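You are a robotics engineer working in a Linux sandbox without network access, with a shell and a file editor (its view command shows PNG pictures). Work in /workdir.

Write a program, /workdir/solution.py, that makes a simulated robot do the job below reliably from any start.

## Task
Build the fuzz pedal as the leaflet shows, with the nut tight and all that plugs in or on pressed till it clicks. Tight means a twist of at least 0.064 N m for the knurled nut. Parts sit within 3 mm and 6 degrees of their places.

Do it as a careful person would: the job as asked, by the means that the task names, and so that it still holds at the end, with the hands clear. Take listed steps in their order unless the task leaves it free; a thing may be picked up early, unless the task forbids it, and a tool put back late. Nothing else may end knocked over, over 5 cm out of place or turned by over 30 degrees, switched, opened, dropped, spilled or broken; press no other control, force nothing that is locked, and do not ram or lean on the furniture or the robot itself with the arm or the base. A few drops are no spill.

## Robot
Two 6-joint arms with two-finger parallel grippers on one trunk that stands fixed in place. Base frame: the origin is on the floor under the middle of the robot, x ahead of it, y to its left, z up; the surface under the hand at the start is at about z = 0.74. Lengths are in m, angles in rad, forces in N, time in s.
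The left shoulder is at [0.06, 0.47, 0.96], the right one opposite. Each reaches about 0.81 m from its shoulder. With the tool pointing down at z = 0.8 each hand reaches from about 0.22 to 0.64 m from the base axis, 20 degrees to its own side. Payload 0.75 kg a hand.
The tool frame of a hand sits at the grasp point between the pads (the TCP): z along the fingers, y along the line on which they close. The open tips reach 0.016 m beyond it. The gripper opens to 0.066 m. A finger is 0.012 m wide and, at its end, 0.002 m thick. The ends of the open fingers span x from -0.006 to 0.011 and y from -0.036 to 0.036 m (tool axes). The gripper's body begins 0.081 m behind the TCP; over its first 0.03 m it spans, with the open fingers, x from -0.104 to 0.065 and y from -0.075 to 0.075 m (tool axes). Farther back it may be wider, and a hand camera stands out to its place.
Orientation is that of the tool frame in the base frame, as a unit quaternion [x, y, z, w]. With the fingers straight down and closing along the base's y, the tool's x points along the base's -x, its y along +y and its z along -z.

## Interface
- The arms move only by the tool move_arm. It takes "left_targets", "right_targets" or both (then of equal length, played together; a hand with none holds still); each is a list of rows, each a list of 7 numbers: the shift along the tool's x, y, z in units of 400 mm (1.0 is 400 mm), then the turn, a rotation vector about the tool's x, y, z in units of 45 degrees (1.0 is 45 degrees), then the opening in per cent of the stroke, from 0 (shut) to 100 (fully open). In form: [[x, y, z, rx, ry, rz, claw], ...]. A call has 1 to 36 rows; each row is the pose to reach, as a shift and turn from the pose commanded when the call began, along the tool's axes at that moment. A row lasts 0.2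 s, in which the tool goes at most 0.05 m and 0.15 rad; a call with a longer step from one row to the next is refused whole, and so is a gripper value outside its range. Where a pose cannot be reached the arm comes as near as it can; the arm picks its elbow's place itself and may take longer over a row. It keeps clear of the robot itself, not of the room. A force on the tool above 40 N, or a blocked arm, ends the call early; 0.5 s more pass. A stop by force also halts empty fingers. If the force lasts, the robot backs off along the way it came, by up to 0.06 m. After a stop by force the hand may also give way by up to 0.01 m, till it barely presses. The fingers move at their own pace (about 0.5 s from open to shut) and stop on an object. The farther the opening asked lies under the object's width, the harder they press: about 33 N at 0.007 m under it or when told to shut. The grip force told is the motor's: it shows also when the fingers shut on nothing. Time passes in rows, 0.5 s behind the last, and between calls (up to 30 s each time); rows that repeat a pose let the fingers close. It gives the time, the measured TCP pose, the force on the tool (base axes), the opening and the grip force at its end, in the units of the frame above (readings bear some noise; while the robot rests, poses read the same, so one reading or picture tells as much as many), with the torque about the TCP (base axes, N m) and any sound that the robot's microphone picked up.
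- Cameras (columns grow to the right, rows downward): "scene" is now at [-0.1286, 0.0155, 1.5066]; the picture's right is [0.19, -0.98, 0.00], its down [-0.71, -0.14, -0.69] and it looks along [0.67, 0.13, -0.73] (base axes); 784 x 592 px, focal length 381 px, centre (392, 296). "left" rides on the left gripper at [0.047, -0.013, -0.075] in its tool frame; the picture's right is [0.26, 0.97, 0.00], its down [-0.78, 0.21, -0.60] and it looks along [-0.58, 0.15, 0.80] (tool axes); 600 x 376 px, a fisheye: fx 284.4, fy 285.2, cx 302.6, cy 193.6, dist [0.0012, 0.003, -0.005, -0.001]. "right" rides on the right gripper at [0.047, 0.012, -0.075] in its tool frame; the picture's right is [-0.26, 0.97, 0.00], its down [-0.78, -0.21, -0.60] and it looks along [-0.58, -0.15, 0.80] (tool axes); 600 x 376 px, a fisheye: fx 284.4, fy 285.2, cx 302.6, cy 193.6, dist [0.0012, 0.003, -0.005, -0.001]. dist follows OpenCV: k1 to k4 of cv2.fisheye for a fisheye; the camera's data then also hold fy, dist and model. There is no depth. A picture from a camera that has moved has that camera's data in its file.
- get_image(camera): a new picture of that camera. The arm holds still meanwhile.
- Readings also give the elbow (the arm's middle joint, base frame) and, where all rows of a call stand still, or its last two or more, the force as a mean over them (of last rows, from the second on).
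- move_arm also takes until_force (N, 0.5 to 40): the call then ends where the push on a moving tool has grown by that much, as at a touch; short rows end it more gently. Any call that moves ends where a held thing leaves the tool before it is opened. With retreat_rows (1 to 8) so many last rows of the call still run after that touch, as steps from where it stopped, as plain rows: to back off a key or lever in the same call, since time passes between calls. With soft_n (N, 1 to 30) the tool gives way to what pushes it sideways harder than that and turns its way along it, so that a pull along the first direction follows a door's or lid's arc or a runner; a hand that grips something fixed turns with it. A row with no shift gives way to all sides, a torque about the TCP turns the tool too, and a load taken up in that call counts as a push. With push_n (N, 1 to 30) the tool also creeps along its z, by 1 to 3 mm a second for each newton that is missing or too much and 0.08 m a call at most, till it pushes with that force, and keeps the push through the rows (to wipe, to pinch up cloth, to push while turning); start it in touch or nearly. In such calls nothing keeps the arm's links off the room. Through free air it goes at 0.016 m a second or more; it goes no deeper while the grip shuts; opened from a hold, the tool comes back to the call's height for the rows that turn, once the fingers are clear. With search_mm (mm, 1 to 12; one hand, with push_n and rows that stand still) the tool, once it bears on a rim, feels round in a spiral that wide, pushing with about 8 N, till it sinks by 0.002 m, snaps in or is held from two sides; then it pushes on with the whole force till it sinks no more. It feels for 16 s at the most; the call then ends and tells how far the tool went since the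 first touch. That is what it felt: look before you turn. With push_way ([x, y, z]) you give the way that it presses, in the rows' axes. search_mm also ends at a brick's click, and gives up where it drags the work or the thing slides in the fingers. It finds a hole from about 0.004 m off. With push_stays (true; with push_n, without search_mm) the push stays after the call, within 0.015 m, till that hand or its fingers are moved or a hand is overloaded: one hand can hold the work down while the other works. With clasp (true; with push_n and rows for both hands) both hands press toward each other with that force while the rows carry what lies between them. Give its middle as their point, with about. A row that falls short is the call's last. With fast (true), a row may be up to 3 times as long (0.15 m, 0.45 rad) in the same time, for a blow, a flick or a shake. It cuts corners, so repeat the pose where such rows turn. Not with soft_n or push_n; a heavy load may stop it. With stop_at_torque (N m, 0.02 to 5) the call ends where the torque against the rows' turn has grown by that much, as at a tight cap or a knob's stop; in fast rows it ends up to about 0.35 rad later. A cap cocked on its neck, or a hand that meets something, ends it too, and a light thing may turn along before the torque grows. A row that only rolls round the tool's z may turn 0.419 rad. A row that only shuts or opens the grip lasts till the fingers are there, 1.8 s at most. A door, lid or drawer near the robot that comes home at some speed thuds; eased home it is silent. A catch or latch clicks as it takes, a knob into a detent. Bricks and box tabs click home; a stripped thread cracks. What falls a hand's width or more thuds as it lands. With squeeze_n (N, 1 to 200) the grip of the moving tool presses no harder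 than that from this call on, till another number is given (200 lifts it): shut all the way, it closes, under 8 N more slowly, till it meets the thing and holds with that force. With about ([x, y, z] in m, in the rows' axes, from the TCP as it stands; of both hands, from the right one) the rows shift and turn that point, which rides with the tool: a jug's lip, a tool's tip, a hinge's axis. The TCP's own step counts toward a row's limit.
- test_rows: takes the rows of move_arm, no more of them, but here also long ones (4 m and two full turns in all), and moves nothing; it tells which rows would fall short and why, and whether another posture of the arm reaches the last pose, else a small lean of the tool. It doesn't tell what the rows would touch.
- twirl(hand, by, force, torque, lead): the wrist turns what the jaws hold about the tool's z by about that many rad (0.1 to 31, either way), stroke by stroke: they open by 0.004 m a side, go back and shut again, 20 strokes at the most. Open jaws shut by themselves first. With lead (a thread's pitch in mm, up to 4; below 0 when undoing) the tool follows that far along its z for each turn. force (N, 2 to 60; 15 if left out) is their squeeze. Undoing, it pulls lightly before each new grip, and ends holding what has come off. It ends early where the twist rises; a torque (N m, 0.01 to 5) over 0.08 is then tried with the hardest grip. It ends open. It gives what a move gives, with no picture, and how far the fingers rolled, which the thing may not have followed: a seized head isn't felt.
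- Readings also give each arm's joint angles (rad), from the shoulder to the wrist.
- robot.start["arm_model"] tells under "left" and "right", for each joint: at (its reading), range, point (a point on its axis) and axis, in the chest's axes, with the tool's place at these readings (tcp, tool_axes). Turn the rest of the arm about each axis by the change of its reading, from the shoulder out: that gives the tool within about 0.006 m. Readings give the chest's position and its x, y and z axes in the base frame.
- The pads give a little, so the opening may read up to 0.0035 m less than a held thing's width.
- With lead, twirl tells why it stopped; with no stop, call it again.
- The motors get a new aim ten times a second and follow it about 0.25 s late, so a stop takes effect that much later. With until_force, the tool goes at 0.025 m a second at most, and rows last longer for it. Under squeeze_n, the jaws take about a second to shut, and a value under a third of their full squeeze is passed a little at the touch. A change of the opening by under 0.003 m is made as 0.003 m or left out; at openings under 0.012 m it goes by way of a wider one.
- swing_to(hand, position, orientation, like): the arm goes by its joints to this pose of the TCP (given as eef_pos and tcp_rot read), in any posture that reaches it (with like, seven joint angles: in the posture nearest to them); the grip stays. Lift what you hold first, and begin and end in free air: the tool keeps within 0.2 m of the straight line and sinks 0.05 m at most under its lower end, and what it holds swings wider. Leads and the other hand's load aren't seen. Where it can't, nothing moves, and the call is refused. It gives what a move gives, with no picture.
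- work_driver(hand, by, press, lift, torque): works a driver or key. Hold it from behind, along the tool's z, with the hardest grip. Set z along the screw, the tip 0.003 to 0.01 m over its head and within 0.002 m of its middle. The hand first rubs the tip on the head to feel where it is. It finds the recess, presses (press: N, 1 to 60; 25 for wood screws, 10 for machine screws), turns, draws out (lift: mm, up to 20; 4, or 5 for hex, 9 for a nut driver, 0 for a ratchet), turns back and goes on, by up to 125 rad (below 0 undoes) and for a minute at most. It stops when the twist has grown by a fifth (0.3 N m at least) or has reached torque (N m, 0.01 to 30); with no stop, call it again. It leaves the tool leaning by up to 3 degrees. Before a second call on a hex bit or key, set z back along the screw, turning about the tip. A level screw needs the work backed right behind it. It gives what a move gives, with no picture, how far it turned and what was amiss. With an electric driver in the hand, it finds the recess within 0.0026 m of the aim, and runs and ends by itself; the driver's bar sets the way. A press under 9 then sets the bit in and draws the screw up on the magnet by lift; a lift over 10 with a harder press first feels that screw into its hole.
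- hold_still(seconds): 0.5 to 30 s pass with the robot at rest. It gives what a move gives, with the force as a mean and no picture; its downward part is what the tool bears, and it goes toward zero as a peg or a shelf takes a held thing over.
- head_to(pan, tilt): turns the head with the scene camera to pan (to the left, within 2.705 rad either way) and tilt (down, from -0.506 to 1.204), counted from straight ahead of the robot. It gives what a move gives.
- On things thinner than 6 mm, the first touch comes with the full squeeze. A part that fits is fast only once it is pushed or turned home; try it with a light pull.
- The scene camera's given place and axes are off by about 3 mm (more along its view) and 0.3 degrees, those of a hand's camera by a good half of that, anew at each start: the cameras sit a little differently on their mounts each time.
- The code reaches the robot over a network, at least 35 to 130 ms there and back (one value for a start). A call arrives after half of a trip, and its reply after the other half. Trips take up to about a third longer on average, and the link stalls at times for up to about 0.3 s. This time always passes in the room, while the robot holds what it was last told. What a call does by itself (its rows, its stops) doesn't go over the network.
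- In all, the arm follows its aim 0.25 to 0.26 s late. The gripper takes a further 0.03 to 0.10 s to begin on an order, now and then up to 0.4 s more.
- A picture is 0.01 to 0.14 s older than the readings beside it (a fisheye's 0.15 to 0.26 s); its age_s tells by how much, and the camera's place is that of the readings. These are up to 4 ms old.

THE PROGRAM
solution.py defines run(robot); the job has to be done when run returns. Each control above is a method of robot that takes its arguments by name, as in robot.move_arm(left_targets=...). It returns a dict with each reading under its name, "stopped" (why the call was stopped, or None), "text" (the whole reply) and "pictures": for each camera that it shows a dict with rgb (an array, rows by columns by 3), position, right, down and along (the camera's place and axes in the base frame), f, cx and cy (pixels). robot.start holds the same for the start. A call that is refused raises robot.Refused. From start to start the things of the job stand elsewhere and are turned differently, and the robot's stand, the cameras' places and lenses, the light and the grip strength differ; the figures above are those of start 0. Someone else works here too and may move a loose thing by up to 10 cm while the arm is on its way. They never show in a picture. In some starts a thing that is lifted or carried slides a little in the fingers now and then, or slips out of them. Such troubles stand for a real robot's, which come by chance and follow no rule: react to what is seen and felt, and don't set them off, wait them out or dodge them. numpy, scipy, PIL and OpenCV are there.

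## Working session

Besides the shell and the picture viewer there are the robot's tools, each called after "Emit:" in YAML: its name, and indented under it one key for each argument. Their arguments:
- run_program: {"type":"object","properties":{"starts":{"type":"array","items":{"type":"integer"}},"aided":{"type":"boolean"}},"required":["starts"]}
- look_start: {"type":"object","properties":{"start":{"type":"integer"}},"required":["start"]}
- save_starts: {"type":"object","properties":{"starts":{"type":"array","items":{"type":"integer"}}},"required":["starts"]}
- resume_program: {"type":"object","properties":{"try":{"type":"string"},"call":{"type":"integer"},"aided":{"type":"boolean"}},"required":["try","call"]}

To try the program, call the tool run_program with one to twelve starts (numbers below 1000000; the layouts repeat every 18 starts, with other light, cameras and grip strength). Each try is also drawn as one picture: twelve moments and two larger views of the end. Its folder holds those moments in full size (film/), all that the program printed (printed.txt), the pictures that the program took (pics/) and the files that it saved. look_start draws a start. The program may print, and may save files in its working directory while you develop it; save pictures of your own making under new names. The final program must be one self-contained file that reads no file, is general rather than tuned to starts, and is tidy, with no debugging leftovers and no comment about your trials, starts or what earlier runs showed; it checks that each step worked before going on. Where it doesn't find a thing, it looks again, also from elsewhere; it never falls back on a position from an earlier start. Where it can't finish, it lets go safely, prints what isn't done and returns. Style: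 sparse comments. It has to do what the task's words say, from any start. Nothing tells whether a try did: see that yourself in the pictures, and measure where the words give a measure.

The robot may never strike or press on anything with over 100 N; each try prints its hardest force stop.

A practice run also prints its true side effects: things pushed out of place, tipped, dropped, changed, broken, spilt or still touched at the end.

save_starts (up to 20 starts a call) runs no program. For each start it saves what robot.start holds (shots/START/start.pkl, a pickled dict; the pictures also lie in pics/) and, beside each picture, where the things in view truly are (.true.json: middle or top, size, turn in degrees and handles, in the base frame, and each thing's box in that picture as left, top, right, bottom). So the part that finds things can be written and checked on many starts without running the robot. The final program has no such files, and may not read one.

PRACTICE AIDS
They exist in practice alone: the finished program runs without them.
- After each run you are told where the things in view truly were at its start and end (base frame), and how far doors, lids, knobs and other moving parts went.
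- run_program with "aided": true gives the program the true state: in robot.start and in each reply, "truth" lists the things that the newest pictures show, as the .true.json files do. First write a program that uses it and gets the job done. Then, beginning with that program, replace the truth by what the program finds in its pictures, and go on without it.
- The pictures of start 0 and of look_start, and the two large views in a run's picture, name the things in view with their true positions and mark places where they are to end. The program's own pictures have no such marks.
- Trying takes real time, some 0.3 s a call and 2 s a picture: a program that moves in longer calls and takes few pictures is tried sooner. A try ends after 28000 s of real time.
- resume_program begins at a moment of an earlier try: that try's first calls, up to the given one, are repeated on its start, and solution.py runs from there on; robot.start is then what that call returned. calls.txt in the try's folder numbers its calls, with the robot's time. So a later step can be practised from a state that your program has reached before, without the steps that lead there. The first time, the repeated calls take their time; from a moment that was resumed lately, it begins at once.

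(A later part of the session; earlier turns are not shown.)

```bash
cd /workdir && cat src/d_vision.py src/e_fit.py
```

```text
# ---------------------------------------------------------------- pictures and model fitting

def tint(rgb):
    """Two log colour ratios and the log brightness."""
    c = np.log(np.maximum(rgb, 0) + 8.0)
    return np.stack([c[..., 0] - c[..., 1], (c[..., 0] + c[..., 1]) / 2 - c[..., 2], c.mean(-1)], -1)


TINTS = tint(np.array(list(PALETTE.values()), float))
BARE, FINGER_COLOUR, BLACK, WHITE = (COLOURS.index(c) for c in ("table", "finger", "black", "white"))


def agreement(look, colour):
    """How well (-1 to 1) pixels of View.look go with a colour of the palette."""
    a, b, level = look[..., 0], look[..., 1], look[..., 2]
    name, (ta, tb, _) = COLOURS[colour], TINTS[colour]
    vivid = ramp(np.hypot(a, b), *((0.5, 0.8) if name == "orange" else (0.13, 0.33)))
    if name == "gap":
        return np.full_like(a, 0.4)
    if hypot(ta, tb) > 0.4:
        return 2 * vivid * np.exp(-(wrap(np.arctan2(b, a) - atan2(tb, ta)) / (17 * DEG)) ** 2) - 1
    if name == "hole":
        return 2 * ramp(-level, 0, 0.6) - 1
    if name == "black":
        return 2 * ramp(-level, 0.1, 0.55) * (1 - vivid) - 1
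    if name in ("white", "cream"):
        return 1.5 * ramp(level, -0.05, 0.25) * (1 - ramp(np.hypot(a, b), 0.3, 0.5)) - 0.5
    if name == "steel":
        return (1.6 * ramp(look[..., 3], 0.03, 0.12) - 0.6) * (1 - vivid) - 0.3 * vivid
    return 0.4 - 1.4 * vivid


class View(Placed):
    """A picture with its camera's pose T; riders are bodies given in the camera's frame."""

    def __init__(self, picture, balance=(1.0, 1.0, 1.0)):
        axes = np.array([picture[k] for k in ("right", "down", "along")], float).T
        self.T = pose(picture["position"], Rotation.from_matrix(axes).as_matrix())
        self.focal = np.array([picture["f"], picture.get("fy", picture["f"])])
        self.middle = np.array([picture["cx"], picture["cy"]]) - 0.5
        self.dist = picture.get("dist")
        self.picture, self.raw, self.balance = picture, picture["rgb"], np.float32(balance)
        self.size = np.array(self.raw.shape[1::-1])
        self.riders, self.others = [], []

    def bend(self, theta):
        k = self.dist
        return 1 + theta ** 2 * (k[0] + theta ** 2 * (k[1] + theta ** 2 * (k[2] + theta ** 2 * k[3])))

    def project(self, points):
        x = (np.asarray(points) - self.T[:3, 3]) @ self.T[:3, :3]
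        if self.dist is None:
            return self.middle + self.focal * x[..., :2] / np.maximum(x[..., 2:], 1e-3)
        r = np.hypot(x[..., 0], x[..., 1])[..., None] + 1e-12
        theta = np.minimum(np.arctan2(r, x[..., 2:]), 1.6)
        return self.middle + self.focal * x[..., :2] / r * theta * self.bend(theta)

    def rays(self, uv):
        x = (np.asarray(uv, float) - self.middle) / self.focal
        if self.dist is None:
            return unit(np.concatenate([x, np.ones_like(x[..., :1])], -1)) @ self.T[:3, :3].T
        r = theta = np.hypot(x[..., 0], x[..., 1])[..., None] + 1e-12
        for _ in range(3):
            theta = r / self.bend(theta)
        return np.concatenate([x / r * np.sin(theta), np.cos(theta)], -1) @ self.T[:3, :3].T

    def on_level(self, uv, z):
        rays = self.rays(uv)
        return self.T[:3, 3] + rays * (z - self.T[2, 3]) / np.minimum(rays[..., 2:], -1e-3)

    def inside(self, uv, margin=3):
        ok = ((uv > margin) & (uv < self.size - 1 - margin)).all(-1)
        return ok if self.dist is None else ok & (np.linalg.norm(uv - self.middle, axis=-1) < 0.97 * self.focal[0] - margin)

    def sample(self, uv):
        uv = np.float32(uv)
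        x0, y0 = np.clip(uv.reshape(-1, 2).min(0) - 3, 0, self.size - 4).astype(int)
        x1, y1 = np.maximum(uv.reshape(-1, 2).max(0) + 4, [x0 + 4, y0 + 4]).astype(int)
        return cv2.remap(np.float32(self.raw[y0:y1, x0:x1]), uv[..., 0] - np.float32(x0), uv[..., 1] - np.float32(y0),
                         cv2.INTER_CUBIC, borderMode=cv2.BORDER_REPLICATE) * self.balance

    def blockers(self):
        return [b.at(self.T @ b.T) for b in self.riders] + self.others

    @cached_property
    def clear(self):
        """The pixels that show neither the lens's rim nor the fingers."""
        uv = np.stack(np.meshgrid(np.arange(1.5, self.size[0], 4), np.arange(1.5, self.size[1], 4)), -1)
        free = cast(self.riders, np.zeros(3), self.rays(uv.reshape(-1, 2)) @ self.T[:3, :3])[1] < 0
        free = cv2.erode(np.uint8(free.reshape(uv.shape[:2]) & self.inside(uv, 0)), np.ones((3, 3), np.uint8))
        return cv2.resize(free, tuple(self.size), interpolation=cv2.INTER_NEAREST) > 0

    @cached_property
    def look(self):
        """Per pixel: two colour ratios, brightness against the table nearby, and roughness."""
        look = tint(cv2.GaussianBlur(np.float32(self.raw), (0, 0), 0.6) * self.balance)
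        level = look[::4, ::4, 2]
        grey = np.float32(self.clear[::4, ::4] & (np.hypot(look[::4, ::4, 0], look[::4, ::4, 1]) < 0.2))
        weight, spread = grey, 0.022 * self.focal[0] / max(self.T[2, 3] - TABLE, 0.12) / 4
        for _ in range(3):
            table = (cv2.GaussianBlur(level * weight, (0, 0), spread) + 5e-3) / (cv2.GaussianBlur(weight, (0, 0), spread) + 1e-3)
            weight = grey / (1 + ((level - table) / 0.15) ** 4)
        level = look[..., 2].copy()
        look[..., 2] -= cv2.resize(table, tuple(self.size))
        return np.dstack([look, cv2.GaussianBlur(np.abs(level - cv2.GaussianBlur(level, (0, 0), 2)), (0, 0), 0.8)])

    def colours_at(self, bodies, uv):
        """Depth, body index, prism index and colour index that the models predict at these pixels."""
        bodies = list(bodies) + self.blockers()
        depth, which, prism = cast(bodies, self.T[:3, 3], self.rays(uv))
        colour = np.full(len(uv), BARE)
        for i in np.unique(which[which >= 0]):
            colour[which == i] = bodies[i].model.colours[prism[which == i]]
        return depth, which, prism, colour


class Outline:
    """Points on the edges of a body that a view can see, with the colours expected on either side."""

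    def __init__(self, view, body, scene, spacing=2.5):
        self.view, self.body, model = view, body, body.model
        eye = apply(inv(body.T), view.T[:3, 3])
        facing = np.einsum("efj,ej->ef", model.normals, eye - model.points[model.edges[:, 0]]) > 0
        sharp = (model.normals[:, 0] * model.normals[:, 1]).sum(1) < 0.7
        crease = facing.all(1) & sharp & model.creases[model.owner]
        edge = np.nonzero((facing[:, 0] != facing[:, 1]) | crease)[0]
        ends = view.project(apply(body.T, model.points))[model.edges[edge]]
        length = np.minimum(np.linalg.norm(ends[:, 1] - ends[:, 0], axis=1), 500) + 1e-9
        total = np.cumsum(length)
        along = np.arange(spacing / 2, total[-1], spacing)
        k = np.searchsorted(total, along)
        edge, share = edge[k], 1 - (total[k] - along) / length[k]
        a, b = model.points[model.edges[edge]].transpose(1, 0, 2)
        points = a + (b - a) * share[:, None]
        world = apply(body.T, points)
        uv = view.project(world)
        outward = model.normals[edge].sum(1)
        grazing = unit(np.where(crease[edge, None], outward, np.cross(b - a, points - eye)))
        grazing *= np.sign((grazing * outward).sum(1))[:, None]
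        rounded = points + (model.rounding[model.owner] * sharp)[edge, None] * (grazing - outward)
        normal = unit(view.project(apply(body.T, points + (b - a) * 0.01)) - uv)[:, ::-1] * [1, -1]
        inward = view.project(apply(body.T, points + (model.centres[model.owner[edge]] - points) * 0.01)) - uv
        normal *= -np.sign((normal * inward).sum(1))[:, None]
        keep = np.nonzero(view.inside(uv))[0]
        edge, points, world, uv, normal = (v[keep] for v in (edge, rounded, world, uv, normal))
        n = len(uv)
        scene = [body] + [s for s in scene if s.name != body.name]
        depth, which, prism, colour = view.colours_at(scene, np.vstack([uv - 0.4 * normal, uv + 0.9 * normal]))
        range_ = np.linalg.norm(world - view.T[:3, 3], axis=1)
        crease = crease[edge]
        keep = (which[:n] == 0) & (prism[:n] == model.owner[edge]) & (colour[n:] != FINGER_COLOUR)
        keep &= (crease | (colour[:n] != colour[n:])) & ((depth[n:] > range_ * 0.985) | (which[n:] == 0))
        keep &= model.trust[model.owner[edge]] > 0
        self.points, self.normal = points[keep], normal[keep]
        self.uv = view.project(apply(body.T, self.points))
        self.inner, self.outer = colour[:n][keep], colour[n:][keep]
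        self.trust = model.trust[model.owner[edge[keep]]] * np.where(crease[keep], 0.5, 1.0)

    def responses(self, reach, shift=0.0):
        """Offsets along the normals, the gradient there, and how well it fits the expected change of colour."""
        t = np.arange(-reach - 1.5, reach + 1.6, 0.5)
        line = (self.uv + shift)[:, None] + t[:, None] * self.normal[:, None]
        side = self.normal[:, None, ::-1] * [0.8, -0.8]
        rgb = self.view.sample(np.vstack([line - side, line, line + side])).reshape(3, *line.shape[:2], 3).mean(0)
        gradient = np.linalg.norm(rgb[:, 4:-2] - rgb[:, 2:-4], axis=-1)
        level = rgb.mean(-1)
        strength = gradient / (20 + (level[:, 6:] + level[:, :-6]) / 2)
        look = tint(rgb) * [1, 1, 0.3]
        change = look[:, :-6] - look[:, 6:]
        expected = (TINTS[self.inner] - TINTS[self.outer]) * [1, 1, 0.3]
        agree = np.einsum("ntc,nc->nt", change, unit(expected)) / (np.linalg.norm(change, axis=-1) + 0.03)
        coloured = np.linalg.norm(expected[:, :2], axis=1) > 0.3
        dark = (self.inner == BLACK) != (self.outer == BLACK)
        floor = np.where(coloured, 0.0, np.where(dark, 0.3, 0.8))[:, None]
        return t[3:-3], gradient, np.clip(1.4 * agree, floor, 1) * strength ** 2 / (strength ** 2 + 0.1 ** 2)

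    def match(self, reach):
        """For each point the offset of the picture's edge, and the match's quality."""
        t, gradient, score = self.responses(reach + 0.5)
        peak = (gradient[:, 1:-1] >= gradient[:, :-2]) & (gradient[:, 1:-1] > gradient[:, 2:])
        merit = peak * score[:, 1:-1] * np.exp(-(t[1:-1] / reach) ** 2) * gradient[:, 1:-1] ** 0.5
        i, k = np.arange(len(merit)), merit.argmax(1) + 1
        a, b, c = gradient[i, k - 1], gradient[i, k], gradient[i, k + 1]
        self.miss = t[k] + np.clip(0.25 * (a - c) / np.minimum(a - 2 * b + c, -1e-6), -0.25, 0.25)
        self.quality = score[i, k] * (merit.max(1) > 0)

    def support(self):
        """The share of the outline that the picture confirms."""
        return (self.trust * self.quality * np.exp(-(self.miss / 0.9) ** 2)).sum() / (self.trust.sum() + 1e-9)

    def slopes(self):
        """World points, and how far each edge point moves along its normal per metre in the world."""
        world = apply(self.body.T, self.points)
        uv = self.view.project(world)
        moved = self.view.project(world[:, None] + np.eye(3) * 1e-5) - uv[:, None]
        return world, np.einsum("nkc,nc->nk", moved, self.normal) / 1e-5, ((uv - self.uv) * self.normal).sum(1)


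class Fit:
    """Moves bodies and cameras until the models' edges lie on the pictures' edges."""

    def __init__(self, scene=()):
        self.scene, self.nodes, self.priors, self.pairs, self.outlines = list(scene), [], [], [], []

    def free(self, node, shift, turn, parent=None, mean=None, axes=np.eye(3)):
        """Lets node move about mean (its pose in parent), with spreads in mm and degrees along axes."""
        if node not in self.nodes:
            self.nodes.append(node)
        if mean is None:
            mean = node.T if parent is None else inv(parent.T) @ node.T
        spread = np.r_[np.ones(3) * shift * MM, np.ones(3) * turn * DEG]
        self.priors.append((node, parent, mean, np.kron(np.eye(2), axes.T) / spread[:, None]))
        return self

    def see(self, views, bodies):
        self.pairs += itertools.product(views, bodies)
        return self

    def trace(self, reach):
        bodies = list({b.name: b for b in self.scene + [b for _, b in self.pairs]}.values())
        self.outlines = [Outline(view, body, bodies) for view, body in self.pairs]
        self.outlines = [o for o in self.outlines if len(o.uv) >= 6]
        for outline in self.outlines:
            outline.match(reach)

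    def columns(self, node):
        return slice(6 * self.nodes.index(node), 6 * self.nodes.index(node) + 6)

    def edge_rows(self, outline, scale):
        world, slope, moved = outline.slopes()
        nodes = [node for node in (outline.body, outline.view) if node in self.nodes]
        J = np.hstack([np.c_[slope, np.cross(world - node.T[:3, 3], slope)] * (1 if node is outline.body else -1)
                       for node in nodes])
        miss = outline.miss - moved
        weight = outline.trust * outline.quality / (1 + (miss / scale) ** 2) ** 2
        weight /= 0.45 ** 2 * (1 + weight.sum() / 200)
        return np.r_[tuple(self.columns(node) for node in nodes)], J, miss, weight

    def prior_rows(self, node, parent, mean, root):
        base = np.eye(4) if parent is None else parent.T
        turn = base[:3, :3].T
        J = np.zeros((6, 6 * len(self.nodes)))
        J[:, self.columns(node)] = np.kron(np.eye(2), turn)
        if parent in self.nodes:
            block = -np.kron(np.eye(2), turn)
            block[:3, 3:] = turn @ np.cross(np.eye(3), node.T[:3, 3] - base[:3, 3])
            J[:, self.columns(parent)] = block
        return root @ J, -root @ offset(inv(base) @ node.T, mean)

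    def normal_equations(self, scale):
        H, g = np.zeros((6 * len(self.nodes),) * 2), np.zeros(6 * len(self.nodes))
        for prior in self.priors:
            J, miss = self.prior_rows(*prior)
            H, g = H + J.T @ J, g + J.T @ miss
        for outline in self.outlines:
            k, J, miss, weight = self.edge_rows(outline, scale)
            # Blur swells or shrinks a whole outline alike; that must not pass for a change of distance.
            swell, total = J.T @ weight, weight.sum() + 1 / 0.15 ** 2
            H[np.ix_(k, k)] += (J.T * weight) @ J - np.outer(swell, swell) / total
            g[k] += J.T @ (weight * miss) - swell * (weight @ miss) / total
        return H, g

    def step(self, scale):
        self.information, g = self.normal_equations(scale)
        step = np.linalg.solve(self.information, g)
        for node in self.nodes:
            node.shift(step[self.columns(node)])

    def solve(self, reaches=(4, 2.5, 1.5, 1.5)):
        for reach in reaches:
            self.trace(reach)
            for scale in (1.0, 0.7, 0.55):
                self.step(scale * reach)
        self.trace(1.5)
        return self

    def support(self, body=None, view=None):
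        chosen = [o for o in self.outlines if body in (None, o.body) and view in (None, o.view)]
        return sum(o.support() * o.trust.sum() for o in chosen) / (sum(o.trust.sum() for o in chosen) + 4)


def best_shift(outlines, reach):
    """The shift in the picture, in pixels, that lays these outlines of one view best on its edges."""
    steps = np.arange(-reach, reach + 0.1)
    shifts = grid(steps, steps)
    total, count = np.zeros(len(shifts)), 1e-9
    for outline in outlines:
        t, _, score = outline.responses(1.5 * reach)
        k = np.rint((outline.normal @ shifts.T - t[0]) * 2).astype(int)
        total += outline.trust @ np.take_along_axis(score, k, 1)
        count += outline.trust.sum()
    total = total / count - 0.1 * (shifts ** 2).sum(1) / reach ** 2
    return shifts[total.argmax()]
```

```bash
cd /workdir && cat src/f_arm.py src/g_find.py
```

```text
# ---------------------------------------------------------------- arms

UPPER_ARM, UPPER_ARM_BEND, FOREARM, HAND_LENGTH = hypot(0.05955, 0.3), atan2(0.05955, 0.3), 0.3, 0.1997
WRIST_TO_TOOL = np.array([[0, 0, 1.0], [0, 1, 0], [-1, 0, 0]])
JOINT_LOW = np.array([-3.0, -1.7, 0.42, -2.2, 0.2, -2.95])
JOINT_HIGH = np.array([3.0, 1.17, 2.9, 2.2, 2.1, 2.95])
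DOWN = np.diag([-1.0, 1, -1])
STROKE = 0.066
STIFFNESS = np.array([43, 265, 227, 26, 90, 10])


class Trouble(Exception):
    """Something did not go as planned."""


class Slid(Trouble):
    """The load no longer sits as it was gripped."""


class Stuck(Exception):
    """The job cannot go on."""


class Linkage:
    """An arm's kinematics, and what is known of the errors in its readings."""

    def __init__(self, hand, mount):
        self.hand, self.side = hand, 1 if hand == "right" else -1
        self.shoulder = np.array([0.06, -0.47 * self.side, 0.96])
        self.mount, self.offsets, self.balance = mount, np.zeros(6), np.ones(3)

    def shift(self, step):
        self.offsets = self.offsets + step

    def forward(self, q):
        R = rot_z(self.side * q[0]) @ rot_y(q[1])
        p = self.shoulder + R @ [0.05955, 0, 0.3]
        R = R @ rot_y(q[2] - pi / 2)
        p = p + R[:, 0] * FOREARM
        R = R @ rot_x(self.side * q[3]) @ rot_y(q[4]) @ rot_x(self.side * q[5])
        return pose(p + R[:, 0] * HAND_LENGTH, R @ WRIST_TO_TOOL)

    def joints(self, T):
        """The joint angles for a tool pose, or for each of a list of them."""
        T = np.asarray(T)
        x, y, z = (T[..., :3, 3] - T[..., :3, 2] * HAND_LENGTH - self.shoulder).T
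        span = np.clip(np.sqrt(x * x + y * y + z * z), 0.05, UPPER_ARM + FOREARM - 1e-6)
        lift = np.arctan2(np.hypot(x, y), z) - np.arccos((UPPER_ARM ** 2 + span ** 2 - FOREARM ** 2) / (2 * UPPER_ARM * span))
        bend = np.arccos((span ** 2 - UPPER_ARM ** 2 - FOREARM ** 2) / (2 * UPPER_ARM * FOREARM))
        turn = np.arctan2(y, x)
        forearm = Rotation.from_euler("ZY", np.array([turn, lift + bend - pi / 2]).T)
        W = (forearm.inv().as_matrix() @ T[..., :3, :3] @ WRIST_TO_TOOL.T).T
        return np.array([self.side * turn, lift - UPPER_ARM_BEND, bend + UPPER_ARM_BEND,
                         self.side * np.arctan2(W[0, 1], -W[0, 2]), np.arctan2(np.hypot(W[0, 1], W[0, 2]), W[0, 0]),
                         self.side * np.arctan2(W[1, 0], W[2, 0])]).T

    def leeway(self, T):
        """How far the joints are from their limits at a pose; below zero it is out of reach."""
        q = self.joints(T) - self.offsets
        return np.minimum(q - JOINT_LOW, JOINT_HIGH - q).min(-1)

    def jacobian(self, q, rider=np.eye(4)):
        T = self.forward(q) @ rider
        return np.array([offset(self.forward(q + d * 1e-6) @ rider, T) * 1e6 for d in np.eye(6)]).T

    def route(self, start, end):
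        """Tool poses on the way between two, by the joints; what the hand holds is kept level if they allow it."""
        poses = [self.forward(q) for q in np.linspace(self.joints(start), self.joints(end), 40)]
        ups = [P[:3, :3] @ up for P, up in zip(poses, np.linspace(start[2, :3], end[2, :3], 40))]
        level = [pose(P[:3, 3], uprighting(up) @ P[:3, :3]) for P, up in zip(poses, ups)]
        smooth = np.abs(np.diff(self.joints(level), axis=0)).max() < 0.2
        return level if smooth and self.leeway(level).min() >= min(self.leeway([start, end]).min() - 0.01, 0) else poses

    def camera(self, read):
        return self.forward(read + self.offsets) @ self.mount

    def view(self, picture, read, gap):
        view = View(picture, self.balance)
        view.arm, view.read, view.gap = self, read, gap
        self.refresh(view)
        return view

    def refresh(self, view):
        view.T, view.balance = self.camera(view.read), np.float32(self.balance)
        view.riders = [finger.at(inv(self.mount) @ finger.T) for finger in fingers(view.gap)]


def hull_points():
    def rings(low, high, shares, across):
        u, v = np.meshgrid(np.linspace(0, 1, across[0]), np.linspace(0, 1, across[1]))
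        mix = np.stack([(1 - u) * (1 - v), u * (1 - v), u * v, (1 - u) * v], -1).reshape(-1, 4)
        return np.vstack([mix @ (low + (high - low) * share) for share in shares])

    blade = rings(*np.split(FINGERS[1].prisms[0].points, 2), np.linspace(0, 1, 14) ** 1.5, (5, 2))
    carrier = rings(*np.split(box(3, 17, -50, -81, 52, 22, "finger").points, 2), (0, 1), (5, 2))
    face = grid(np.linspace(-104, 65, 12), np.linspace(-75, 75, 11), [-81]) * MM
    face = face[np.abs(face[:, 1]) < np.interp(face[:, 0], [-0.104, -0.042, 0.037, 0.065], [0.036, 0.076, 0.076, 0.046])]
    rim = face[ConvexHull(face[:, :2]).vertices]
    wrist = [rot_z(a * DEG) @ [0.055, 0, z] for a in range(0, 360, 45) for z in (-0.14, -0.17, -0.2)]
    return np.vstack([blade, carrier]), face, np.vstack([rim, rim - [0, 0, 0.03], wrist, [[-0.11, 0, -0.13]]])


FINGER_HULL, PALM_HULL, WRIST_HULL = hull_points()


def hull(gap):
    """Points on the outside of a hand, in its tool frame."""
    return np.vstack([(FINGER_HULL + [0, gap / 2, 0]) * [1, s, 1] for s in (-1, 1)] + [PALM_HULL, WRIST_HULL])


class Arm(Linkage):
    """Drives one arm, leaning against each joint's friction and learning how far it droops."""

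    def __init__(self, robot, hand, readings, sounds):
        self.robot, self.hand, self.readings, self.sounds = robot, hand, readings, sounds
        super().__init__(hand, inv(self.reported) @ View(readings["pictures"][hand]).T)
        self.aim, self.aim_known = self.read, False
        self.droop, self.lean = np.zeros(6), np.zeros(6)
        self.opening, self.load = STROKE, None

    def reading(self, name):
        return np.array(self.readings[f"{self.hand}_{name}"], float)

    @property
    def reported(self):
        return pose(self.reading("eef_pos"), Rotation.from_quat(self.reading("tcp_rot")).as_matrix())

    @property
    def read(self):
        return self.joints(self.reported)

    @property
    def tool(self):
        return self.forward(self.read + self.offsets)

    @property
    def gap(self):
        return float(self.reading("finger_gap"))

    def call(self, name, **arguments):
        try:
            reply = getattr(self.robot, name)(**arguments)
        except self.robot.Refused as refusal:
            raise Trouble(f"{name} was refused ({refusal})") from refusal
        self.readings.update(reply)
        self.sounds += re.findall(r"\w+", " ".join(re.findall(r"heard:(.*)", reply["text"])))
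        return reply

    def send(self, aims, **options):
        """Plays joint aims as rows."""
        rows, aims = [], np.clip(aims, JOINT_LOW - 0.1, JOINT_HIGH + 0.045)
        for before, after in zip([self.aim, *aims], aims):
            poses = [self.forward(q) for q in np.linspace(before, after, 5)]
            step = 4 * np.linalg.norm([offset(a, b).reshape(2, 3) for a, b in zip(poses[1:], poses)], axis=2).max(0)
            count = int(max(step / [0.046, 0.14])) + 1
            rows += list(np.linspace(before, after, count + 1)[1:])
        for part in np.array_split(np.array(rows), (len(rows) + 35) // 36):
            start = inv(self.forward(self.aim))
            steps = [offset(start @ self.forward(aim), np.eye(4)) / np.repeat([0.4, pi / 4], 3) for aim in part]
            targets = [[*step.tolist(), 100 * self.opening / STROKE] for step in steps]
            reply = self.call("move_arm", **{f"{self.hand}_targets": targets}, **options)
            self.aim = part[-1]
            if reply["stopped"] or "out of reach" in reply["text"]:
                self.aim, self.aim_known = self.read, False
                raise Trouble(reply["stopped"] or "a pose was out of reach")

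    def aim_for(self, q, step):
        self.lean = np.clip(self.lean + step / 0.001, -1, 1)
        return q - self.offsets + self.droop + self.lean * np.array([5.3, 8.5 + 8.5 * abs(q[1]), 7.5, 3, 2, 4.5]) * 1e-3

    def paced(self, path, stride):
        """Rows along a path of joint angles that start and end gently."""
        poses = [self.forward(q) for q in path]
        steps = np.array([offset(a, b) for a, b in zip(poses[1:], poses)])
        costs = np.maximum(np.linalg.norm(steps[:, :3], axis=1) / stride, np.linalg.norm(steps[:, 3:], axis=1) / 0.12)
        costs = np.r_[0, np.cumsum(costs + 1e-9)]
        count = int(costs[-1] + 1.7)
        marks = np.minimum((np.arange(count) + 0.5) / max(count - 1, 0.5), 1) * costs[-1]
        return list(np.array([np.interp(marks, costs, joint) for joint in np.transpose(path)]).T)

    def straight(self, start, end):
        return self.joints([nudge(start, offset(end, start) * share) for share in np.linspace(0, 1, 9)])

    def follow(self, rows, learn=0.8):
        aims = [self.aim_for(q, q - before) for before, q in zip([self.read + self.offsets] + rows, rows)]
        self.send(aims + aims[-1:])
        miss = (rows[-1] - self.offsets - self.read) * (np.abs(self.lean) > 0.9)
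        self.droop = np.clip(self.droop + learn * miss * [1, 1, 1, 0.75, 0.6, 0.75], -0.05, 0.05)

    def line(self, T, stride=0.025, learn=0.8):
        self.follow(self.paced(self.straight(self.tool, T), stride), learn)

    def descend(self, T, heights):
        """Comes down over T in small steps, each of which trims the last one's miss; gives the miss sideways."""
        for height in heights:
            self.line(raised(T, height), 0.004, 0.4)
        return np.linalg.norm(self.miss(T)[:2])

    def anchor(self):
        """Makes the robot's command equal to the aim again."""
        T = self.forward(self.aim)
        with suppress(Trouble):
            self.call("swing_to", hand=self.hand, position=T[:3, 3].tolist(),
                      orientation=Rotation.from_matrix(T[:3, :3]).as_quat().tolist(), like=self.reading("joint angles").tolist())
            self.aim_known = True

    def feel(self):
        """Feels round in a small spiral for the hole that the load has missed."""
        self.call("move_arm", **{f"{self.hand}_targets": [[0] * 7] * 3}, push_n=6, search_mm=2.5,
                  push_way=(-self.tool[2, :3]).tolist())
        self.aim, self.aim_known, self.lean = self.read + self.droop, False, np.zeros(6)
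        self.anchor()

    def miss(self, T):
        """From the fingertips to where they would be at T."""
        return apply(T, FINGERTIP) - apply(self.tool, FINGERTIP)

    def press(self, force):
        """Aims the joints so that the fingertips push straight down from where they are."""
        q = self.read + self.offsets
        give = -force * self.jacobian(q, pose(FINGERTIP))[2] / STIFFNESS
        self.lean = np.zeros(6)
        aim = self.aim_for(q, give * [0, 1, 1, 0, 0, 0]) + give
        self.send([*np.linspace(self.aim, aim, 5)[1:], aim])

    def relax(self):
        """Stops pushing, where the hand is."""
        self.lean = np.zeros(6)
        self.send([self.read + self.droop] * 2)

    def grip(self, opening):
        self.opening = min(opening, STROKE)
        self.send([self.aim] * 2)

    def roll(self, angle, pivot):
        """Turns clockwise about a point of the tool, by the wrist alone; gives the twist that this takes."""
        start, aims = self.read + self.offsets, []
        centre = apply(self.forward(start), pivot)
        for share in np.linspace(0, 1, int(abs(angle) / 0.13) + 2)[1:]:
            q = start + np.eye(6)[5] * self.side * angle * share
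            q[3:5] += np.linalg.solve(self.jacobian(q, pose(pivot))[:2, 3:5], (centre - apply(self.forward(q), pivot))[:2])
            aims.append(self.aim + q - start)
        self.send(aims + aims[-1:])
        return -self.reading("moment") @ self.tool[:3, 2]

    def look(self):
        return self.view(self.call("get_image", camera=self.hand)["pictures"][self.hand], self.read, self.gap)



# ---------------------------------------------------------------- finding the parts

WORK_AREA = np.array([[0.14, -0.58], [0.78, 0.5]])
FAR = 0.42


def blobs(view, key):
    """Patches of a colour: pixel, place over the table, area in mm2, and whether all of it shows."""
    mask = np.uint8((agreement(view.look, COLOURS.index(key)) > 0) & view.clear)
    mask = cv2.morphologyEx(mask, cv2.MORPH_CLOSE, np.ones((3, 3), np.uint8))
    _, labels, stats, centres = cv2.connectedComponentsWithStats(mask)
    cut = set(np.unique(labels[cv2.dilate(np.uint8(~view.clear), np.ones((3, 3), np.uint8)) > 0]))
    places = view.on_level(centres, TABLE + 8 * MM)
    ranges = np.linalg.norm(places - view.T[:3, 3], axis=1)
    areas = stats[:, cv2.CC_STAT_AREA] * (ranges / MM / view.focal[0]) ** 2
    wanted = (stats[:, cv2.CC_STAT_AREA] >= 10) & (ranges < FAR) & (places[:, :2] > WORK_AREA[0]).all(1) & (places[:, :2] < WORK_AREA[1]).all(1)
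    return [(centres[i], places[i], areas[i], i not in cut) for i in np.nonzero(wanted)[0] if i]


def clusters(points, radius):
    """Index lists of the points that lie together, the fullest first."""
    points, groups = np.array(points).reshape(-1, 3), []
    near = np.linalg.norm(points[:, None] - points, axis=2) < radius
    while near.any():
        groups.append(np.nonzero(near[near.sum(1).argmax()])[0])
        near[groups[-1]] = near[:, groups[-1]] = False
    return groups


def resting(model, R, place):
    """The pose of a model that lies on the table, turned by R, with its main piece over place."""
    return pose([*(place[:2] - (R @ model.centres[0])[:2]), TABLE - (model.points @ R[2]).min()], R)


class Patch:
    """What a view shows on a level grid round a place, to be compared with a model laid there."""

    def __init__(self, view, model, key, place, reach, scene):
        self.eye, self.key = view.T[:3, 3], COLOURS.index(key)
        self.cell = min(model.radius / 14, 2.5 * MM)
        self.margin = int(reach / self.cell)
        half = int(1.15 * (model.radius + min(model.radius, 0.015)) / self.cell) + self.margin
        steps = np.arange(-half, half + 1) * self.cell
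        points = place + np.stack(np.meshgrid(steps, steps, [0]), -1)[:, :, 0]
        uv = np.float32(view.project(points))
        rays = unit(points - self.eye)
        others = [body for body in scene + view.others if np.linalg.norm(body.centre - place) < body.model.radius + 2 * half * self.cell]
        self.seen = np.float32((cv2.remap(np.uint8(view.clear), uv, None, cv2.INTER_NEAREST) > 0) &
                               (cast(others, self.eye, rays.reshape(-1, 3))[1] < 0).reshape(uv.shape[:2]))
        inner = slice(self.margin, len(steps) - self.margin)
        self.rays, look = rays[inner, inner], cv2.remap(view.look, uv, None, cv2.INTER_LINEAR)
        slack = np.ones((3, 3) if model.large else (1, 1), np.uint8)
        self.agree = {c: cv2.dilate(np.float32(agreement(look, c)), slack) * self.seen for c in {*model.colours, self.key, BARE}}

    def compare(self, body):
        """For each shift of the body: its likeness, and the share of it in sight."""
        depth, prism = body.model.cast(apply(inv(body.T), self.eye), self.rays.reshape(-1, 3) @ body.T[:3, :3])
< truncated lines 310-401 >
...0], -0.2, 0.2)


def recognise(views, judges, name, part, place, reach, scene, lift=0.0):
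    """The best pose of a part within reach of a place, as (score, body); its colours are scored in the judges' views."""
    model, guesses = part.model, []
    for R in part.rests:
        middle = apply(resting(model, R, place), model.centres[0]) + lift * UP
        patches = [Patch(view, model, part.key, middle, reach, scene) for view in views]
        cell, margin, odd = patches[0].cell, patches[0].margin, 0.08 * (R is not part.rests[0])
        turns = part.turns if abs(R[2, 2]) > 0.9 else 1
        count = int(2.6 * model.radius / cell / turns) if turns else 1
        for yaw in np.arange(count) * 2 * pi / (count * (turns or 1)):
            body = Body(name, model, raised(resting(model, rot_z(yaw) @ R, place), lift))
            alike, shown = np.sum([patch.compare(body) for patch in patches], 0)
            score = alike / (shown + 0.3 * len(views))
            row, column = np.unravel_index(score.argmax(), score.shape)
            body.shift(np.array([column - margin, row - margin, 0, 0, 0, 0]) * cell)
            guesses.append((score.max() - odd, odd, body))
    guesses.sort(key=lambda guess: -guess[0])
    pixels = np.clip(1.5 * cell * views[0].focal[0] / np.linalg.norm(place - views[0].T[:3, 3]), 3, 8)
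    results = []
    for score, odd, body in guesses:
        if score < max(guesses[0][0] - 0.12, 0) or len(results) == 4:
            break
        if all(np.abs(body.points - other.points).max() > 0.45 * model.radius for _, other in results):
            support = fit_lying(views, body, scene, (pixels, 0.6 * pixels, 1.8))
            results.append(((support + likeness(judges, body, part.key, scene)) / 2 - odd, body))
    return max(results, key=SCORE, default=(0.0, None))


def find_parts(views, parts, scene):
    """Looks for these parts (name: Part) wherever the views show their colours; gives name: (score, body)."""
    found, scene = {}, list(scene)
    for key in ("orange", "board", "brass", "teal", "purple", "green", "red", "blue", "yellow", "gold", "white", "black"):
        names = [name for name, part in parts.items() if part.key == key]
        if not names:
            continue
        area, large = parts[names[0]].area, parts[names[0]].model.large
        seeds = [(view, place) for view in views for uv, place, size, _ in blobs(view, key)
                 if min(0.2 * area, 300) < size < 2.5 * area and view.colours_at(scene, uv[None])[1][0] < 0]
        results, sure = [], []
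        for group in clusters([place for _, place in seeds], 0.06 if large else 0.012)[:4 + 2 * len(names)]:
            place, showing = np.mean([seeds[i][1] for i in group], 0), [seeds[i][0] for i in group]
            chosen = best_views(views, place, scene, 2 if large else 3, showing)
            judges = best_views(views, place, scene, 7, views) if large else chosen
            here = [recognise(chosen, judges, name, parts[name], place, 0.06 if large else 0.01, scene) for name in names if chosen]
            results += [result for result in here if result[1]]
            sure += [body.name for score, body in here if score > 0.6 and score == max(s for s, _ in here)]
            if all(sure.count(name) > (name.startswith("transistor") and len(names) > 1) for name in names):
                break
        for score, body in sorted(results, key=lambda result: -result[0]):
            taken = any(other.distance(body.centre[None])[0] < 4 * MM for other in scene)
            if score > 0.28 and body.name not in found and not taken:
                found[body.name] = score, body
                scene.append(body)
    return found


class Surplus:
    """For each colour, by how much it goes better with the pixels of a view than the known bodies do."""

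    def __init__(self, view, scene):
        look, clear = view.look[::2, ::2], view.clear[::2, ::2]
        depth, _, _, expected = view.colours_at(scene, grid(np.arange(0, view.size[0], 2), np.arange(0, view.size[1], 2)))
        agree = np.array([agreement(look, colour) for colour in range(len(COLOURS))])
        about = [cv2.dilate(np.uint8(expected == colour).reshape(clear.shape), np.ones((3, 3))) for colour in range(len(COLOURS))]
        self.view, self.depth, self.clear = view, np.where(clear, depth.reshape(clear.shape), 0), clear
        self.agree, self.gain = agree, (agree - np.where(about, agree, -1).max(0)) * clear

    def at(self, points):
        """The rows and columns of points, and their ranges (infinite where hidden)."""
        column, row = np.moveaxis(np.clip(self.view.project(points) / 2 + 0.5, 0, self.view.size / 2 - 1).astype(int), -1, 0)
        ranges = np.linalg.norm(points - self.view.T[:3, 3], axis=-1)
        return row, column, np.where((ranges < self.depth[row, column] + 2 * MM) & (points[..., 2] > TABLE - 2 * MM), ranges, np.inf)

    def tally(self, model, centres, turns):
        """For each pose of a model: the gain over the part of the picture that it covers, and the mean agreement there."""
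        ways, points, colours = model.aspects
        k = (np.einsum("pij,pi->pj", turns, self.view.T[:3, 3] - centres) @ ways.T).argmax(1)
        row, column, ranges = self.at((points[k] - model.centre) @ turns.transpose(0, 2, 1) + centres[:, None])
        size, where = (colours[k] >= 0) / ranges ** 2, (colours[k], row, column)
        return (self.gain[where] * size).sum(1), (self.agree[where] * size).sum(1) / (size.sum(1) + 100)


def find_stray(views, name, part, place, scene, hints):
    """The best pose of a part near a place, at any height and tilt, as (score, body); hints are tried as well."""
    model, key, rng = part.model, COLOURS.index(part.key), np.random.default_rng(0)
    clues, steps = [Surplus(view, scene) for view in views], np.arange(-0.07, 0.071, 0.004)
    space = grid(place[0] + steps, place[1] + steps, TABLE + np.arange(0.004, 0.066, 0.004))
    votes = 0
    for clue in clues:
        row, column, _ = clue.at(space)
        votes += np.sqrt(cv2.GaussianBlur(np.float32(ramp(clue.gain[key], 0.3, 1)), (0, 0), 250 * model.radius))[row, column]
    odds = (votes + 1e-3) ** 8
    centres = space[rng.choice(len(space), 2500, p=odds / odds.sum())]
    turns = Rotation.random(len(centres), rng).as_matrix()
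    turns[:1200] = [rot_z(rng.uniform(0, 2 * pi)) @ part.rests[k % len(part.rests)] for k in range(1200)]

    def merit(centres, turns):
        return sum(clue.tally(model, centres, turns)[0] for clue in clues)

    merits = merit(centres, turns)
    for count, spread in zip((500, 250, 120, 60, 60, 40, 40, 40, 40, 40), np.geomspace(0.25, 0.04, 10)):
        best = np.argsort(-merits)[:count]
        centres, turns, merits = centres[best], turns[best], merits[best]
        for _ in range(max(2, 400 // count)):
            tried = (centres + rng.normal(0, 0.6 * spread * model.radius, (count, 3)),
                     Rotation.from_rotvec(rng.normal(0, spread, (count, 3))).as_matrix() @ turns)
            gains = merit(*tried)
            better = gains > merits
            centres[better], turns[better], merits[better] = tried[0][better], tried[1][better], gains[better]
    results, guesses = [], []
    for i in np.argsort(-merits):
        body = Body(name, model, pose(centres[i] - turns[i] @ model.centre, turns[i]))
        if len(guesses) < 6 and merits[i] > max(0.7 * merits.max(), 0) and not any(same_pose(body, other) for other in guesses):
            guesses.append(body)
    for body in guesses + [Body(name, model, hint.T) for hint in hints if hint and np.linalg.norm(hint.centre - place) < 0.08]:
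        support = fit_lying(views, body, scene, (6, 4, 2.5, 1.5), 4, 10)
        body.perched = any(other.gap_to(body.points).min() < 2 * MM for other in scene)
        if not body.perched:
            axis = np.abs(body.T[2, :3]).argmax()
            flat = uprighting(body.T[:3, axis] * body.T[2, axis]) @ body.T[:3, :3]
            body.T = resting(model, flat, apply(body.T, model.centres[0]))
            support = fit_lying(views, body, scene, (4, 2.5, 1.5))
        alike = np.mean([clue.tally(model, body.centre[None], body.T[None, :3, :3])[1] for clue in clues])
        results.append((support - 0.07 - np.clip(support - alike, 0, 0.1 if model.large else 1) / 2, body))
        print("      stray", round(support, 2), round(alike, 2), body.centre * 1e3, body.T[2, :3])  #D
    return max(results, key=SCORE, default=(0.0, None))


def rolled(body, degrees):
    """The pose of a body after a turn about the x axis through the middle of its main piece."""
    return body.T @ pose(body.model.centres[0], rot_x(degrees * DEG)) @ pose(-body.model.centres[0])


def same_pose(a, b):
    return a.distance(b.points).max() < min(0.15 * a.model.radius, 3 * MM) and angle_between(a.T[:3, 2], b.T[:3, 2]) < 0.3


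def find_lost(views, name, part, place, scene, hints, on_stand):
    """The best pose of a part as (score, body): on the table wherever the last views show it, or anyhow near a place."""
    ways = [(part, scene)]
    if on_stand:
        ways.append((ON_STAND[name], [other for other in scene if other.name != f"{name} stand"]))
    score, body = max((find_parts(views[-6:], {name: kind}, others).get(name, (0, None)) for kind, others in ways), key=SCORE)
    near = best_views(views, place, [], 3, views)
    if score < 0.62 and len(near) > 1:
        if part.model.large:
            hints = hints + [recognise(near[:2], near, name, part, place, 0.06, [], lift)[1] for lift in (0.008, 0.018, 0.028)]
        rival, stray = find_stray(near, name, part, place, scene, [body, *hints])
        if rival > score:
            score, body = rival, body if body and same_pose(body, stray) else stray
    if body:
        body.T = max((rolled(body, turn) for turn in ALIKE.get(name.split()[-1], [0])), key=lambda T: T[2, 2])
        orient(near, body, scene, UNDERSIDES)
    return score, body


class Spot(Outline):
    """A point seen at a pixel, in the guise of an outline."""

    def __init__(self, view, body, uv):
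        self.view, self.body, self.points, self.uv, self.normal = view, body, np.zeros((2, 3)), np.array([uv, uv]), np.eye(2)
        self.miss, self.trust, self.quality = np.zeros(2), np.full(2, 0.3), np.ones(2)


class Calibration(Fit):
    """A fit in which each view is tied to its arm, whose joints read wrong by unknown offsets."""

    def __init__(self, views, scene=()):
        super().__init__(scene)
        self.views, self.arms = views, list(dict.fromkeys(view.arm for view in views))
        self.nodes = views + self.arms

    def normal_equations(self, scale):
        H, g = super().normal_equations(scale)
        root = 1 / np.repeat([0.6 * MM, 0.003], 3)
        for view in self.views:
            k = np.r_[self.columns(view), self.columns(view.arm)]
            J = np.c_[np.eye(6), -view.arm.jacobian(view.read + view.arm.offsets, view.arm.mount)] * root[:, None]
            H[np.ix_(k, k)] += J.T @ J
            g[k] -= J.T @ (root * offset(view.T, view.arm.camera(view.read)))
        for arm in self.arms:
            k = self.columns(arm)
            H[k, k] += np.eye(6) / 0.03 ** 2
            g[k] -= arm.offsets / 0.03 ** 2
        return H, g


def calibrate_roughly(views):
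    """Finds the joint offsets that make the views agree on where the coloured patches are."""
    keys = {"red": 340, "yellow": 340, "blue": 340, "purple": 380, "green": 380, "gold": 150, "teal": 900}
    seen = {key: [(view, uv) for view in views for uv, _, area, whole in blobs(view, key) if whole and 0.5 < area / size < 1.6]
            for key, size in keys.items()}
    for radius, scale in ((0.045, 12), (0.025, 6), (0.012, 3), (0.008, 2)):
        fit = Calibration(views)
        for sightings in seen.values():
            places = [view.on_level(uv, TABLE + 8 * MM) for view, uv in sightings]
            for group in clusters(places, radius):
                if len(group) > 1:
                    mark = Body("mark", None, pose(np.mean([places[i] for i in group], 0)))
                    fit.free(mark, [50, 50, 1.5], 1)
                    fit.outlines += [Spot(sightings[i][0], mark, sightings[i][1]) for i in group]
        for factor in (2, 1.4, 1, 1):
            fit.step(factor * scale)


def calibrate_finely(views, bodies):
    fit = Calibration(views, bodies)
    for body in bodies:
        fit.free(body, [50, 50, 0.3], [0.3, 0.3, 10])
        fit.see([view for view in views if np.linalg.norm(body.centre - view.T[:3, 3]) < 0.34], [body])
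    return fit.solve((3, 2, 1.5))


def find_kit(views):
    """Finds the parts, calibrates the arms on the plainest, then looks anew for the rest."""
    calibrate_roughly(views)
    kit = KIT | ON_STAND
    plain = {name: part for name, part in kit.items() if part.key not in ("white", "black", "gold")}
    found = {name: result for name, result in find_parts(views, plain, []).items() if result[0] > 0.5}
    calibrate_finely(views, [body for _, body in found.values()])
    rest = {name: part for name, part in kit.items() if name not in found}
    found |= find_parts(views, rest, [body for _, body in found.values()])
    calibrate_finely(views, [body for score, body in found.values() if score > 0.4])
    return found


def balance_colours(views):
    """Sets each camera's gains so that the table comes out mid grey."""
    table = grid(np.linspace(0.3, 0.6, 15), np.linspace(-0.2, 0.2, 15), [TABLE])
    pixels = []
    for view in views:
        uv = view.project(table)
        u, v = uv[view.inside(uv)].astype(int).T
        pixels.append(view.raw[v, u][view.clear[v, u]] + 1.0)
    pixels = np.vstack(pixels)
    level = pixels.mean(1, keepdims=True)
    return PALETTE["table"][0] / (np.median(level) * np.median(pixels / level, 0))


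def fit_mount(views):
    """The camera's pose on the hand, from where it sees the fingers in all these views."""
    eye, pair = copy.copy(views[0]), fingers(views[0].gap)
    eye.T, eye.riders = eye.arm.mount, []
    eye.raw = np.sort([view.raw for view in views], axis=0)[len(views) // 2:-2].mean(0)
    fit = Fit().free(eye, 2.5, 0.2)
    steps = np.arange(-8, 8.1, 0.8) * MM
    shifts = grid(steps, steps, steps)
    contrast = 0
    for finger in pair:
        outline = Outline(eye, finger, pair, spacing=6)
        uv = eye.project(apply(finger.T, outline.points) - shifts[:, None])
        contrast += (eye.sample(uv + 3 * outline.normal) - eye.sample(uv - 3 * outline.normal)).mean((1, 2))
    eye.shift(np.r_[shifts[contrast.argmax()], 0, 0, 0])
    for reach in (4, 3, 2, 1.5):
        fit.outlines = [Outline(eye, finger, pair, spacing=1.5) for finger in pair]
        for outline in fit.outlines:
            outline.inner[:] = BLACK
            outline.trust *= np.where(outline.points[:, 2] > -0.015, 1, 0.1)
            outline.match(reach)
        for scale in (1.0, 0.7):
            fit.step(scale * reach)
    return eye.T
```

```bash
cd /workdir && sed -n 55,152p src/g_find.py; cat src/h_plan.py
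```

```text
        self.agree = {c: cv2.dilate(np.float32(agreement(look, c)), slack) * self.seen for c in {*model.colours, self.key, BARE}}

    def compare(self, body):
        """For each shift of the body: its likeness, and the share of it in sight."""
        depth, prism = body.model.cast(apply(inv(body.T), self.eye), self.rays.reshape(-1, 3) @ body.T[:3, :3])
        colour = np.where(prism < 0, -1, body.model.colours[prism]).reshape(self.rays.shape[:2])
        # Only the top of a white thing is brighter than the table.
        height = np.where(colour == WHITE, depth.reshape(colour.shape) * self.rays[..., 2], -1)
        colour[(colour == WHITE) & (height < height.max() - 0.7 * MM)] = BARE
        shape = np.uint8(colour >= 0)
        ring = np.float32(cv2.dilate(shape, np.ones((7, 7), np.uint8)) - cv2.dilate(shape, np.ones((3, 3), np.uint8)))
        layers = {c: np.float32(colour == c) for c in np.unique(colour[colour >= 0])}
        weights = {c: (layer.sum() + 10) ** -0.5 for c, layer in layers.items()}
        total = sum(weights[c] * layers[c].sum() for c in layers)
        likeness = sum(cv2.matchTemplate(self.agree[c], layers[c] * weights[c], cv2.TM_CCORR) for c in layers) / total
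        likeness -= cv2.matchTemplate(np.maximum(self.agree[self.key], 0), ring, cv2.TM_CCORR) / ring.sum()
        return likeness, cv2.matchTemplate(self.seen, np.float32(shape), cv2.TM_CCORR) / shape.sum()


def best_views(views, place, scene, count, favoured):
    def merit(view):
        uv = view.project(place + np.array([[0, 0, 0], [1, 0, 0], [-1, 0, 0], [0, 1, 0], [0, -1, 0]]) * 0.012)
        uv = uv[view.inside(uv)]
        shown = (view.colours_at(scene, uv)[1] < 0).sum() if len(uv) else 0
        distance = np.linalg.norm(place - view.T[:3, 3])
        return shown ** 2 / distance * (distance < FAR) * (1 if view in favoured else 0.4)

    merits = np.array([merit(view) for view in views])
    return [views[i] for i in np.argsort(-merits)[:count] if merits[i] > 0.3 * merits.max()]


def likeness(views, body, key, scene):
    """How well the colours of the pictures go with a body."""
    place = apply(body.T, body.model.centres[0])
    sums = np.sum([Patch(view, body.model, key, place, 0, scene).compare(body) for view in views], 0).ravel()
    return sums[0] / (sums[1] + 0.1)


def fit_lying(views, body, scene, reaches, rise=0.3, tilt=0.5):
    """Fits a body whose height and tilt are known within so many mm and degrees; gives how well the pictures bear it out."""
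    fit = Fit(scene).free(body, [8, 8, rise], [tilt, tilt, 15]).see(views, [body])
    for view in views[1:]:
        fit.free(view, *((0.5, 0.15) if view.arm is views[0].arm else (1.5, 0.3)))
    before = [view.T for view in views]
    fit.solve(reaches)
    for view, T in zip(views, before):
        view.T = T
    return fit.support()


def fit_pedal(views, pedal, scene):
    """The score and pose of the pedal in close views. Its many parallel edges can trap a fit, so a poor one is begun anew round about."""
    def trial(shift):
        body = pedal.at(pedal.T @ pose([*shift, 0]))
        flat = pose([*body.T[:2, 3], TABLE], rot_z(heading(body.T[:, 0])))
        return Fit(scene).see(views, [body]).free(body, [3, 3, 1], [0.5, 0.5, 2], mean=flat).solve((6, 4, 2.5, 1.5)).support(), body.T

    first = trial([0, 0])
    if first[0] > 0.48:
        return first
    best = max((trial(shift * MM) for shift in grid([-3, 0, 3], [-7, -3.5, 0, 3.5, 7])), key=SCORE)
    return best if best[0] > first[0] + 0.04 else first


def orient(views, body, scene, marks=MARKS):
    """Turns a body that stands till its mark, if it has one, lies where the views show it; gives by what margin."""
    mark, scores = marks.get(body.name.split()[-1]), []
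    if not mark or max((body.T @ P)[2, 2] for P in mark.poses) < 0.9 and not body.model.large:
        return 0.0
    for P in mark.poses:
        values, world = [[-1e-9]], apply(body.T @ P, mark.points)
        for view in views:
            uv = view.project(world)
            depth, which = view.colours_at([body.at(body.T @ P)] + scene, uv)[:2]
            slack = np.where(which == 0, mark.depth, 1.5 * MM)
            shown = view.inside(uv) & (depth > np.linalg.norm(world - view.T[:3, 3], axis=1) - slack)
            if shown.any():
                values.append(mark.measure(cv2.remap(view.look, np.float32(uv[None, shown]), None, cv2.INTER_LINEAR)[0]))
        scores.append(np.concatenate(values).mean())
    if len(scores) < 5: print("      orient", body.name, np.array(scores))  #D
    body.T = body.T @ mark.poses[np.argmax(scores)]
    return max(scores) - np.median(scores)


def pointer_angle(view, knob):
    """By how much the pale line on a knob's top is turned from where its pose has it."""
    along, across = np.arange(2, 6.3, 0.25), np.arange(-2, 2.1, 0.2)

    def paleness(angle):
        points = grid(across, along, [16]) @ rot_z(angle).T * MM
        look = cv2.remap(view.look, np.float32(view.project(apply(knob.T, points))[None]), None, cv2.INTER_LINEAR)[0]
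        vivid = np.hypot(look[:, 0], look[:, 1]).reshape(len(along), -1)
        return ramp(-vivid / np.percentile(vivid, 75), -0.8, -0.3) + 1e-9

    angle = max(np.arange(-pi, pi, 6 * DEG), key=lambda angle: paleness(angle)[:, np.abs(across) < 0.7].sum())
    weights = paleness(angle)
    return angle - np.clip(np.polyfit(along, weights @ across / weights.sum(1), 1)[0], -0.2, 0.2)



# ---------------------------------------------------------------- planning

CORE = np.array([[0.3, -0.2], [0.3, 0.2], [0.58, 0.2], [0.58, -0.2]])
LET_GO, SKEWS = 4 * MM, (0, 15 * DEG, 32 * DEG)


def floor(points):
    """The height of the table, or of the robot's own deck."""
    return np.where(points[..., 0] < 0.19, 0.85, TABLE)


class Bench:
    """What stands on the table, and the room that it leaves."""

    def __init__(self):
        self.bodies, self.missing, self.reserved = {}, {}, []
        self.fence, self.far, self.daring = ConvexHull(CORE), 0.6, 0.0

    def adopt(self, body, views):
        """Notes a part that these views show, and its stand if it lies on one."""
        name, scene = body.name, [other for other in self.others() if not other.name.startswith(body.name)]
        orient(best_views(views, body.centre, scene, 5, views), body, scene)
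        if name in STANDS and len(body.model.prisms) > len(KIT[name].model.prisms):
            self.bodies[f"{name} stand"], body.model = Body(f"{name} stand", STANDS[name], body.T), KIT[name].model
        self.bodies[name] = body
        self.missing.pop(name, None)

    def lose(self, body):
        """A body is to be looked for; till it is found, it is still avoided where it was."""
        self.missing[body.name] = body.centre

    @contextmanager
    def supposing(self, bodies):
        real, self.bodies = self.bodies, bodies
        try:
            yield
        finally:
            self.bodies = real

    def mark_out(self):
        """The parts show how far the free table top reaches."""
        points = np.vstack([body.points[:, :2] for body in self.bodies.values()] + [self.fence.points])
        self.fence, self.far = ConvexHull(points), max(self.far, points[:, 0].max() + 8 * MM)

    def outside(self, points):
        return (points[..., :2] @ self.fence.equations[:, :2].T + self.fence.equations[:, 2]).max(-1)

    def ground(self, points):
        """The height to stay above: table, strange things at the sides, leaflets at the back."""
        sides = np.clip(2 * (self.outside(points) - 0.03 - self.daring), 0, 0.09) * (np.abs(points[..., 1]) > 0.2)
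        return floor(points) + np.maximum(sides, 2.8 * (points[..., 0] - self.far - self.daring))

    def others(self, name=None):
        return [body for body in self.bodies.values() if body.name != name]

    def room(self, points, name, limit):
        """Each point's distance from all bodies but one, if under limit."""
        room = np.full(len(points), limit)
        for body in self.others(name):
            local = apply(inv(body.T), points)
            near = np.nonzero(((local > body.model.low - limit) & (local < body.model.high + limit)).all(1))[0]
            if len(near):
                room[near] = np.minimum(room[near], body.model.distance(local[near]))
        return room

    def free_space(self, points, name):
        """How far places on the table are from the nearest body but one, or from its known extent."""
        return np.min([0.01 - self.outside(points)] + [body.gap_to(points) for body in self.others(name) + self.reserved], 0)

    def gap_round(self, body):
        return self.free_space(apply(body.T, body.model.lattice), body.name).min()

    def clearance(self, T, gap, name, ground=True):
        """The room round a hand, in units of the least that will do."""
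        local = hull(gap)
        points = apply(T, local)
        room = self.room(points, name, 0.012)
        if ground:
            room = np.minimum(room, points[:, 2] - self.ground(points))
        return (room / (0.4 * MM + 0.035 * (FINGERTIP[2] - local[:, 2]))).min()

    def lift_needed(self, points, name, cruise=0.0):
        needed = (np.maximum(self.ground(points), TABLE + cruise) - points[:, 2]).max()
        for body in self.others(name):
            near = body.gap_to(points) < 0.018
            if near.any():
                needed = max(needed, body.points[:, 2].max() - points[near, 2].min())
        return max(needed + 0.015, 0.0)

    def travel(self, arm, T):
        """Up, across over everything on the way, and straight down to T; a load is carried low."""
        points, name = hull(max(arm.opening, arm.gap))[::3], arm.load and arm.load.name
        cruise = 0.05 if self.missing or not arm.load else 0.0
        if arm.load:
            points = np.vstack([points, arm.load.points, apply(arm.load.T, arm.load.model.lattice)])

        def lifted(T):
            return raised(T, self.lift_needed(apply(T, points), name, cruise))

        start, end = lifted(arm.tool), lifted(T)
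        if not arm.aim_known:
            arm.line(start, learn=0)
            arm.anchor()
        poses = arm.route(start, end)
        lifts = ndimage.maximum_filter1d([self.lift_needed(apply(P, points), name, cruise) for P in poses], 5)
        poses = [raised(P, lift) for P, lift in zip(poses, ndimage.uniform_filter1d(lifts, 3))]
        legs = [arm.straight(arm.tool, poses[0]), arm.joints(poses), arm.straight(poses[-1], T)]
        legs = [np.clip(leg, JOINT_LOW + arm.offsets - 0.08, JOINT_HIGH + arm.offsets + 0.04) for leg in legs]
        arm.follow([q for leg, stride in zip(legs, (0.025, 0.035, 0.025)) for q in arm.paced(leg, stride)])
```

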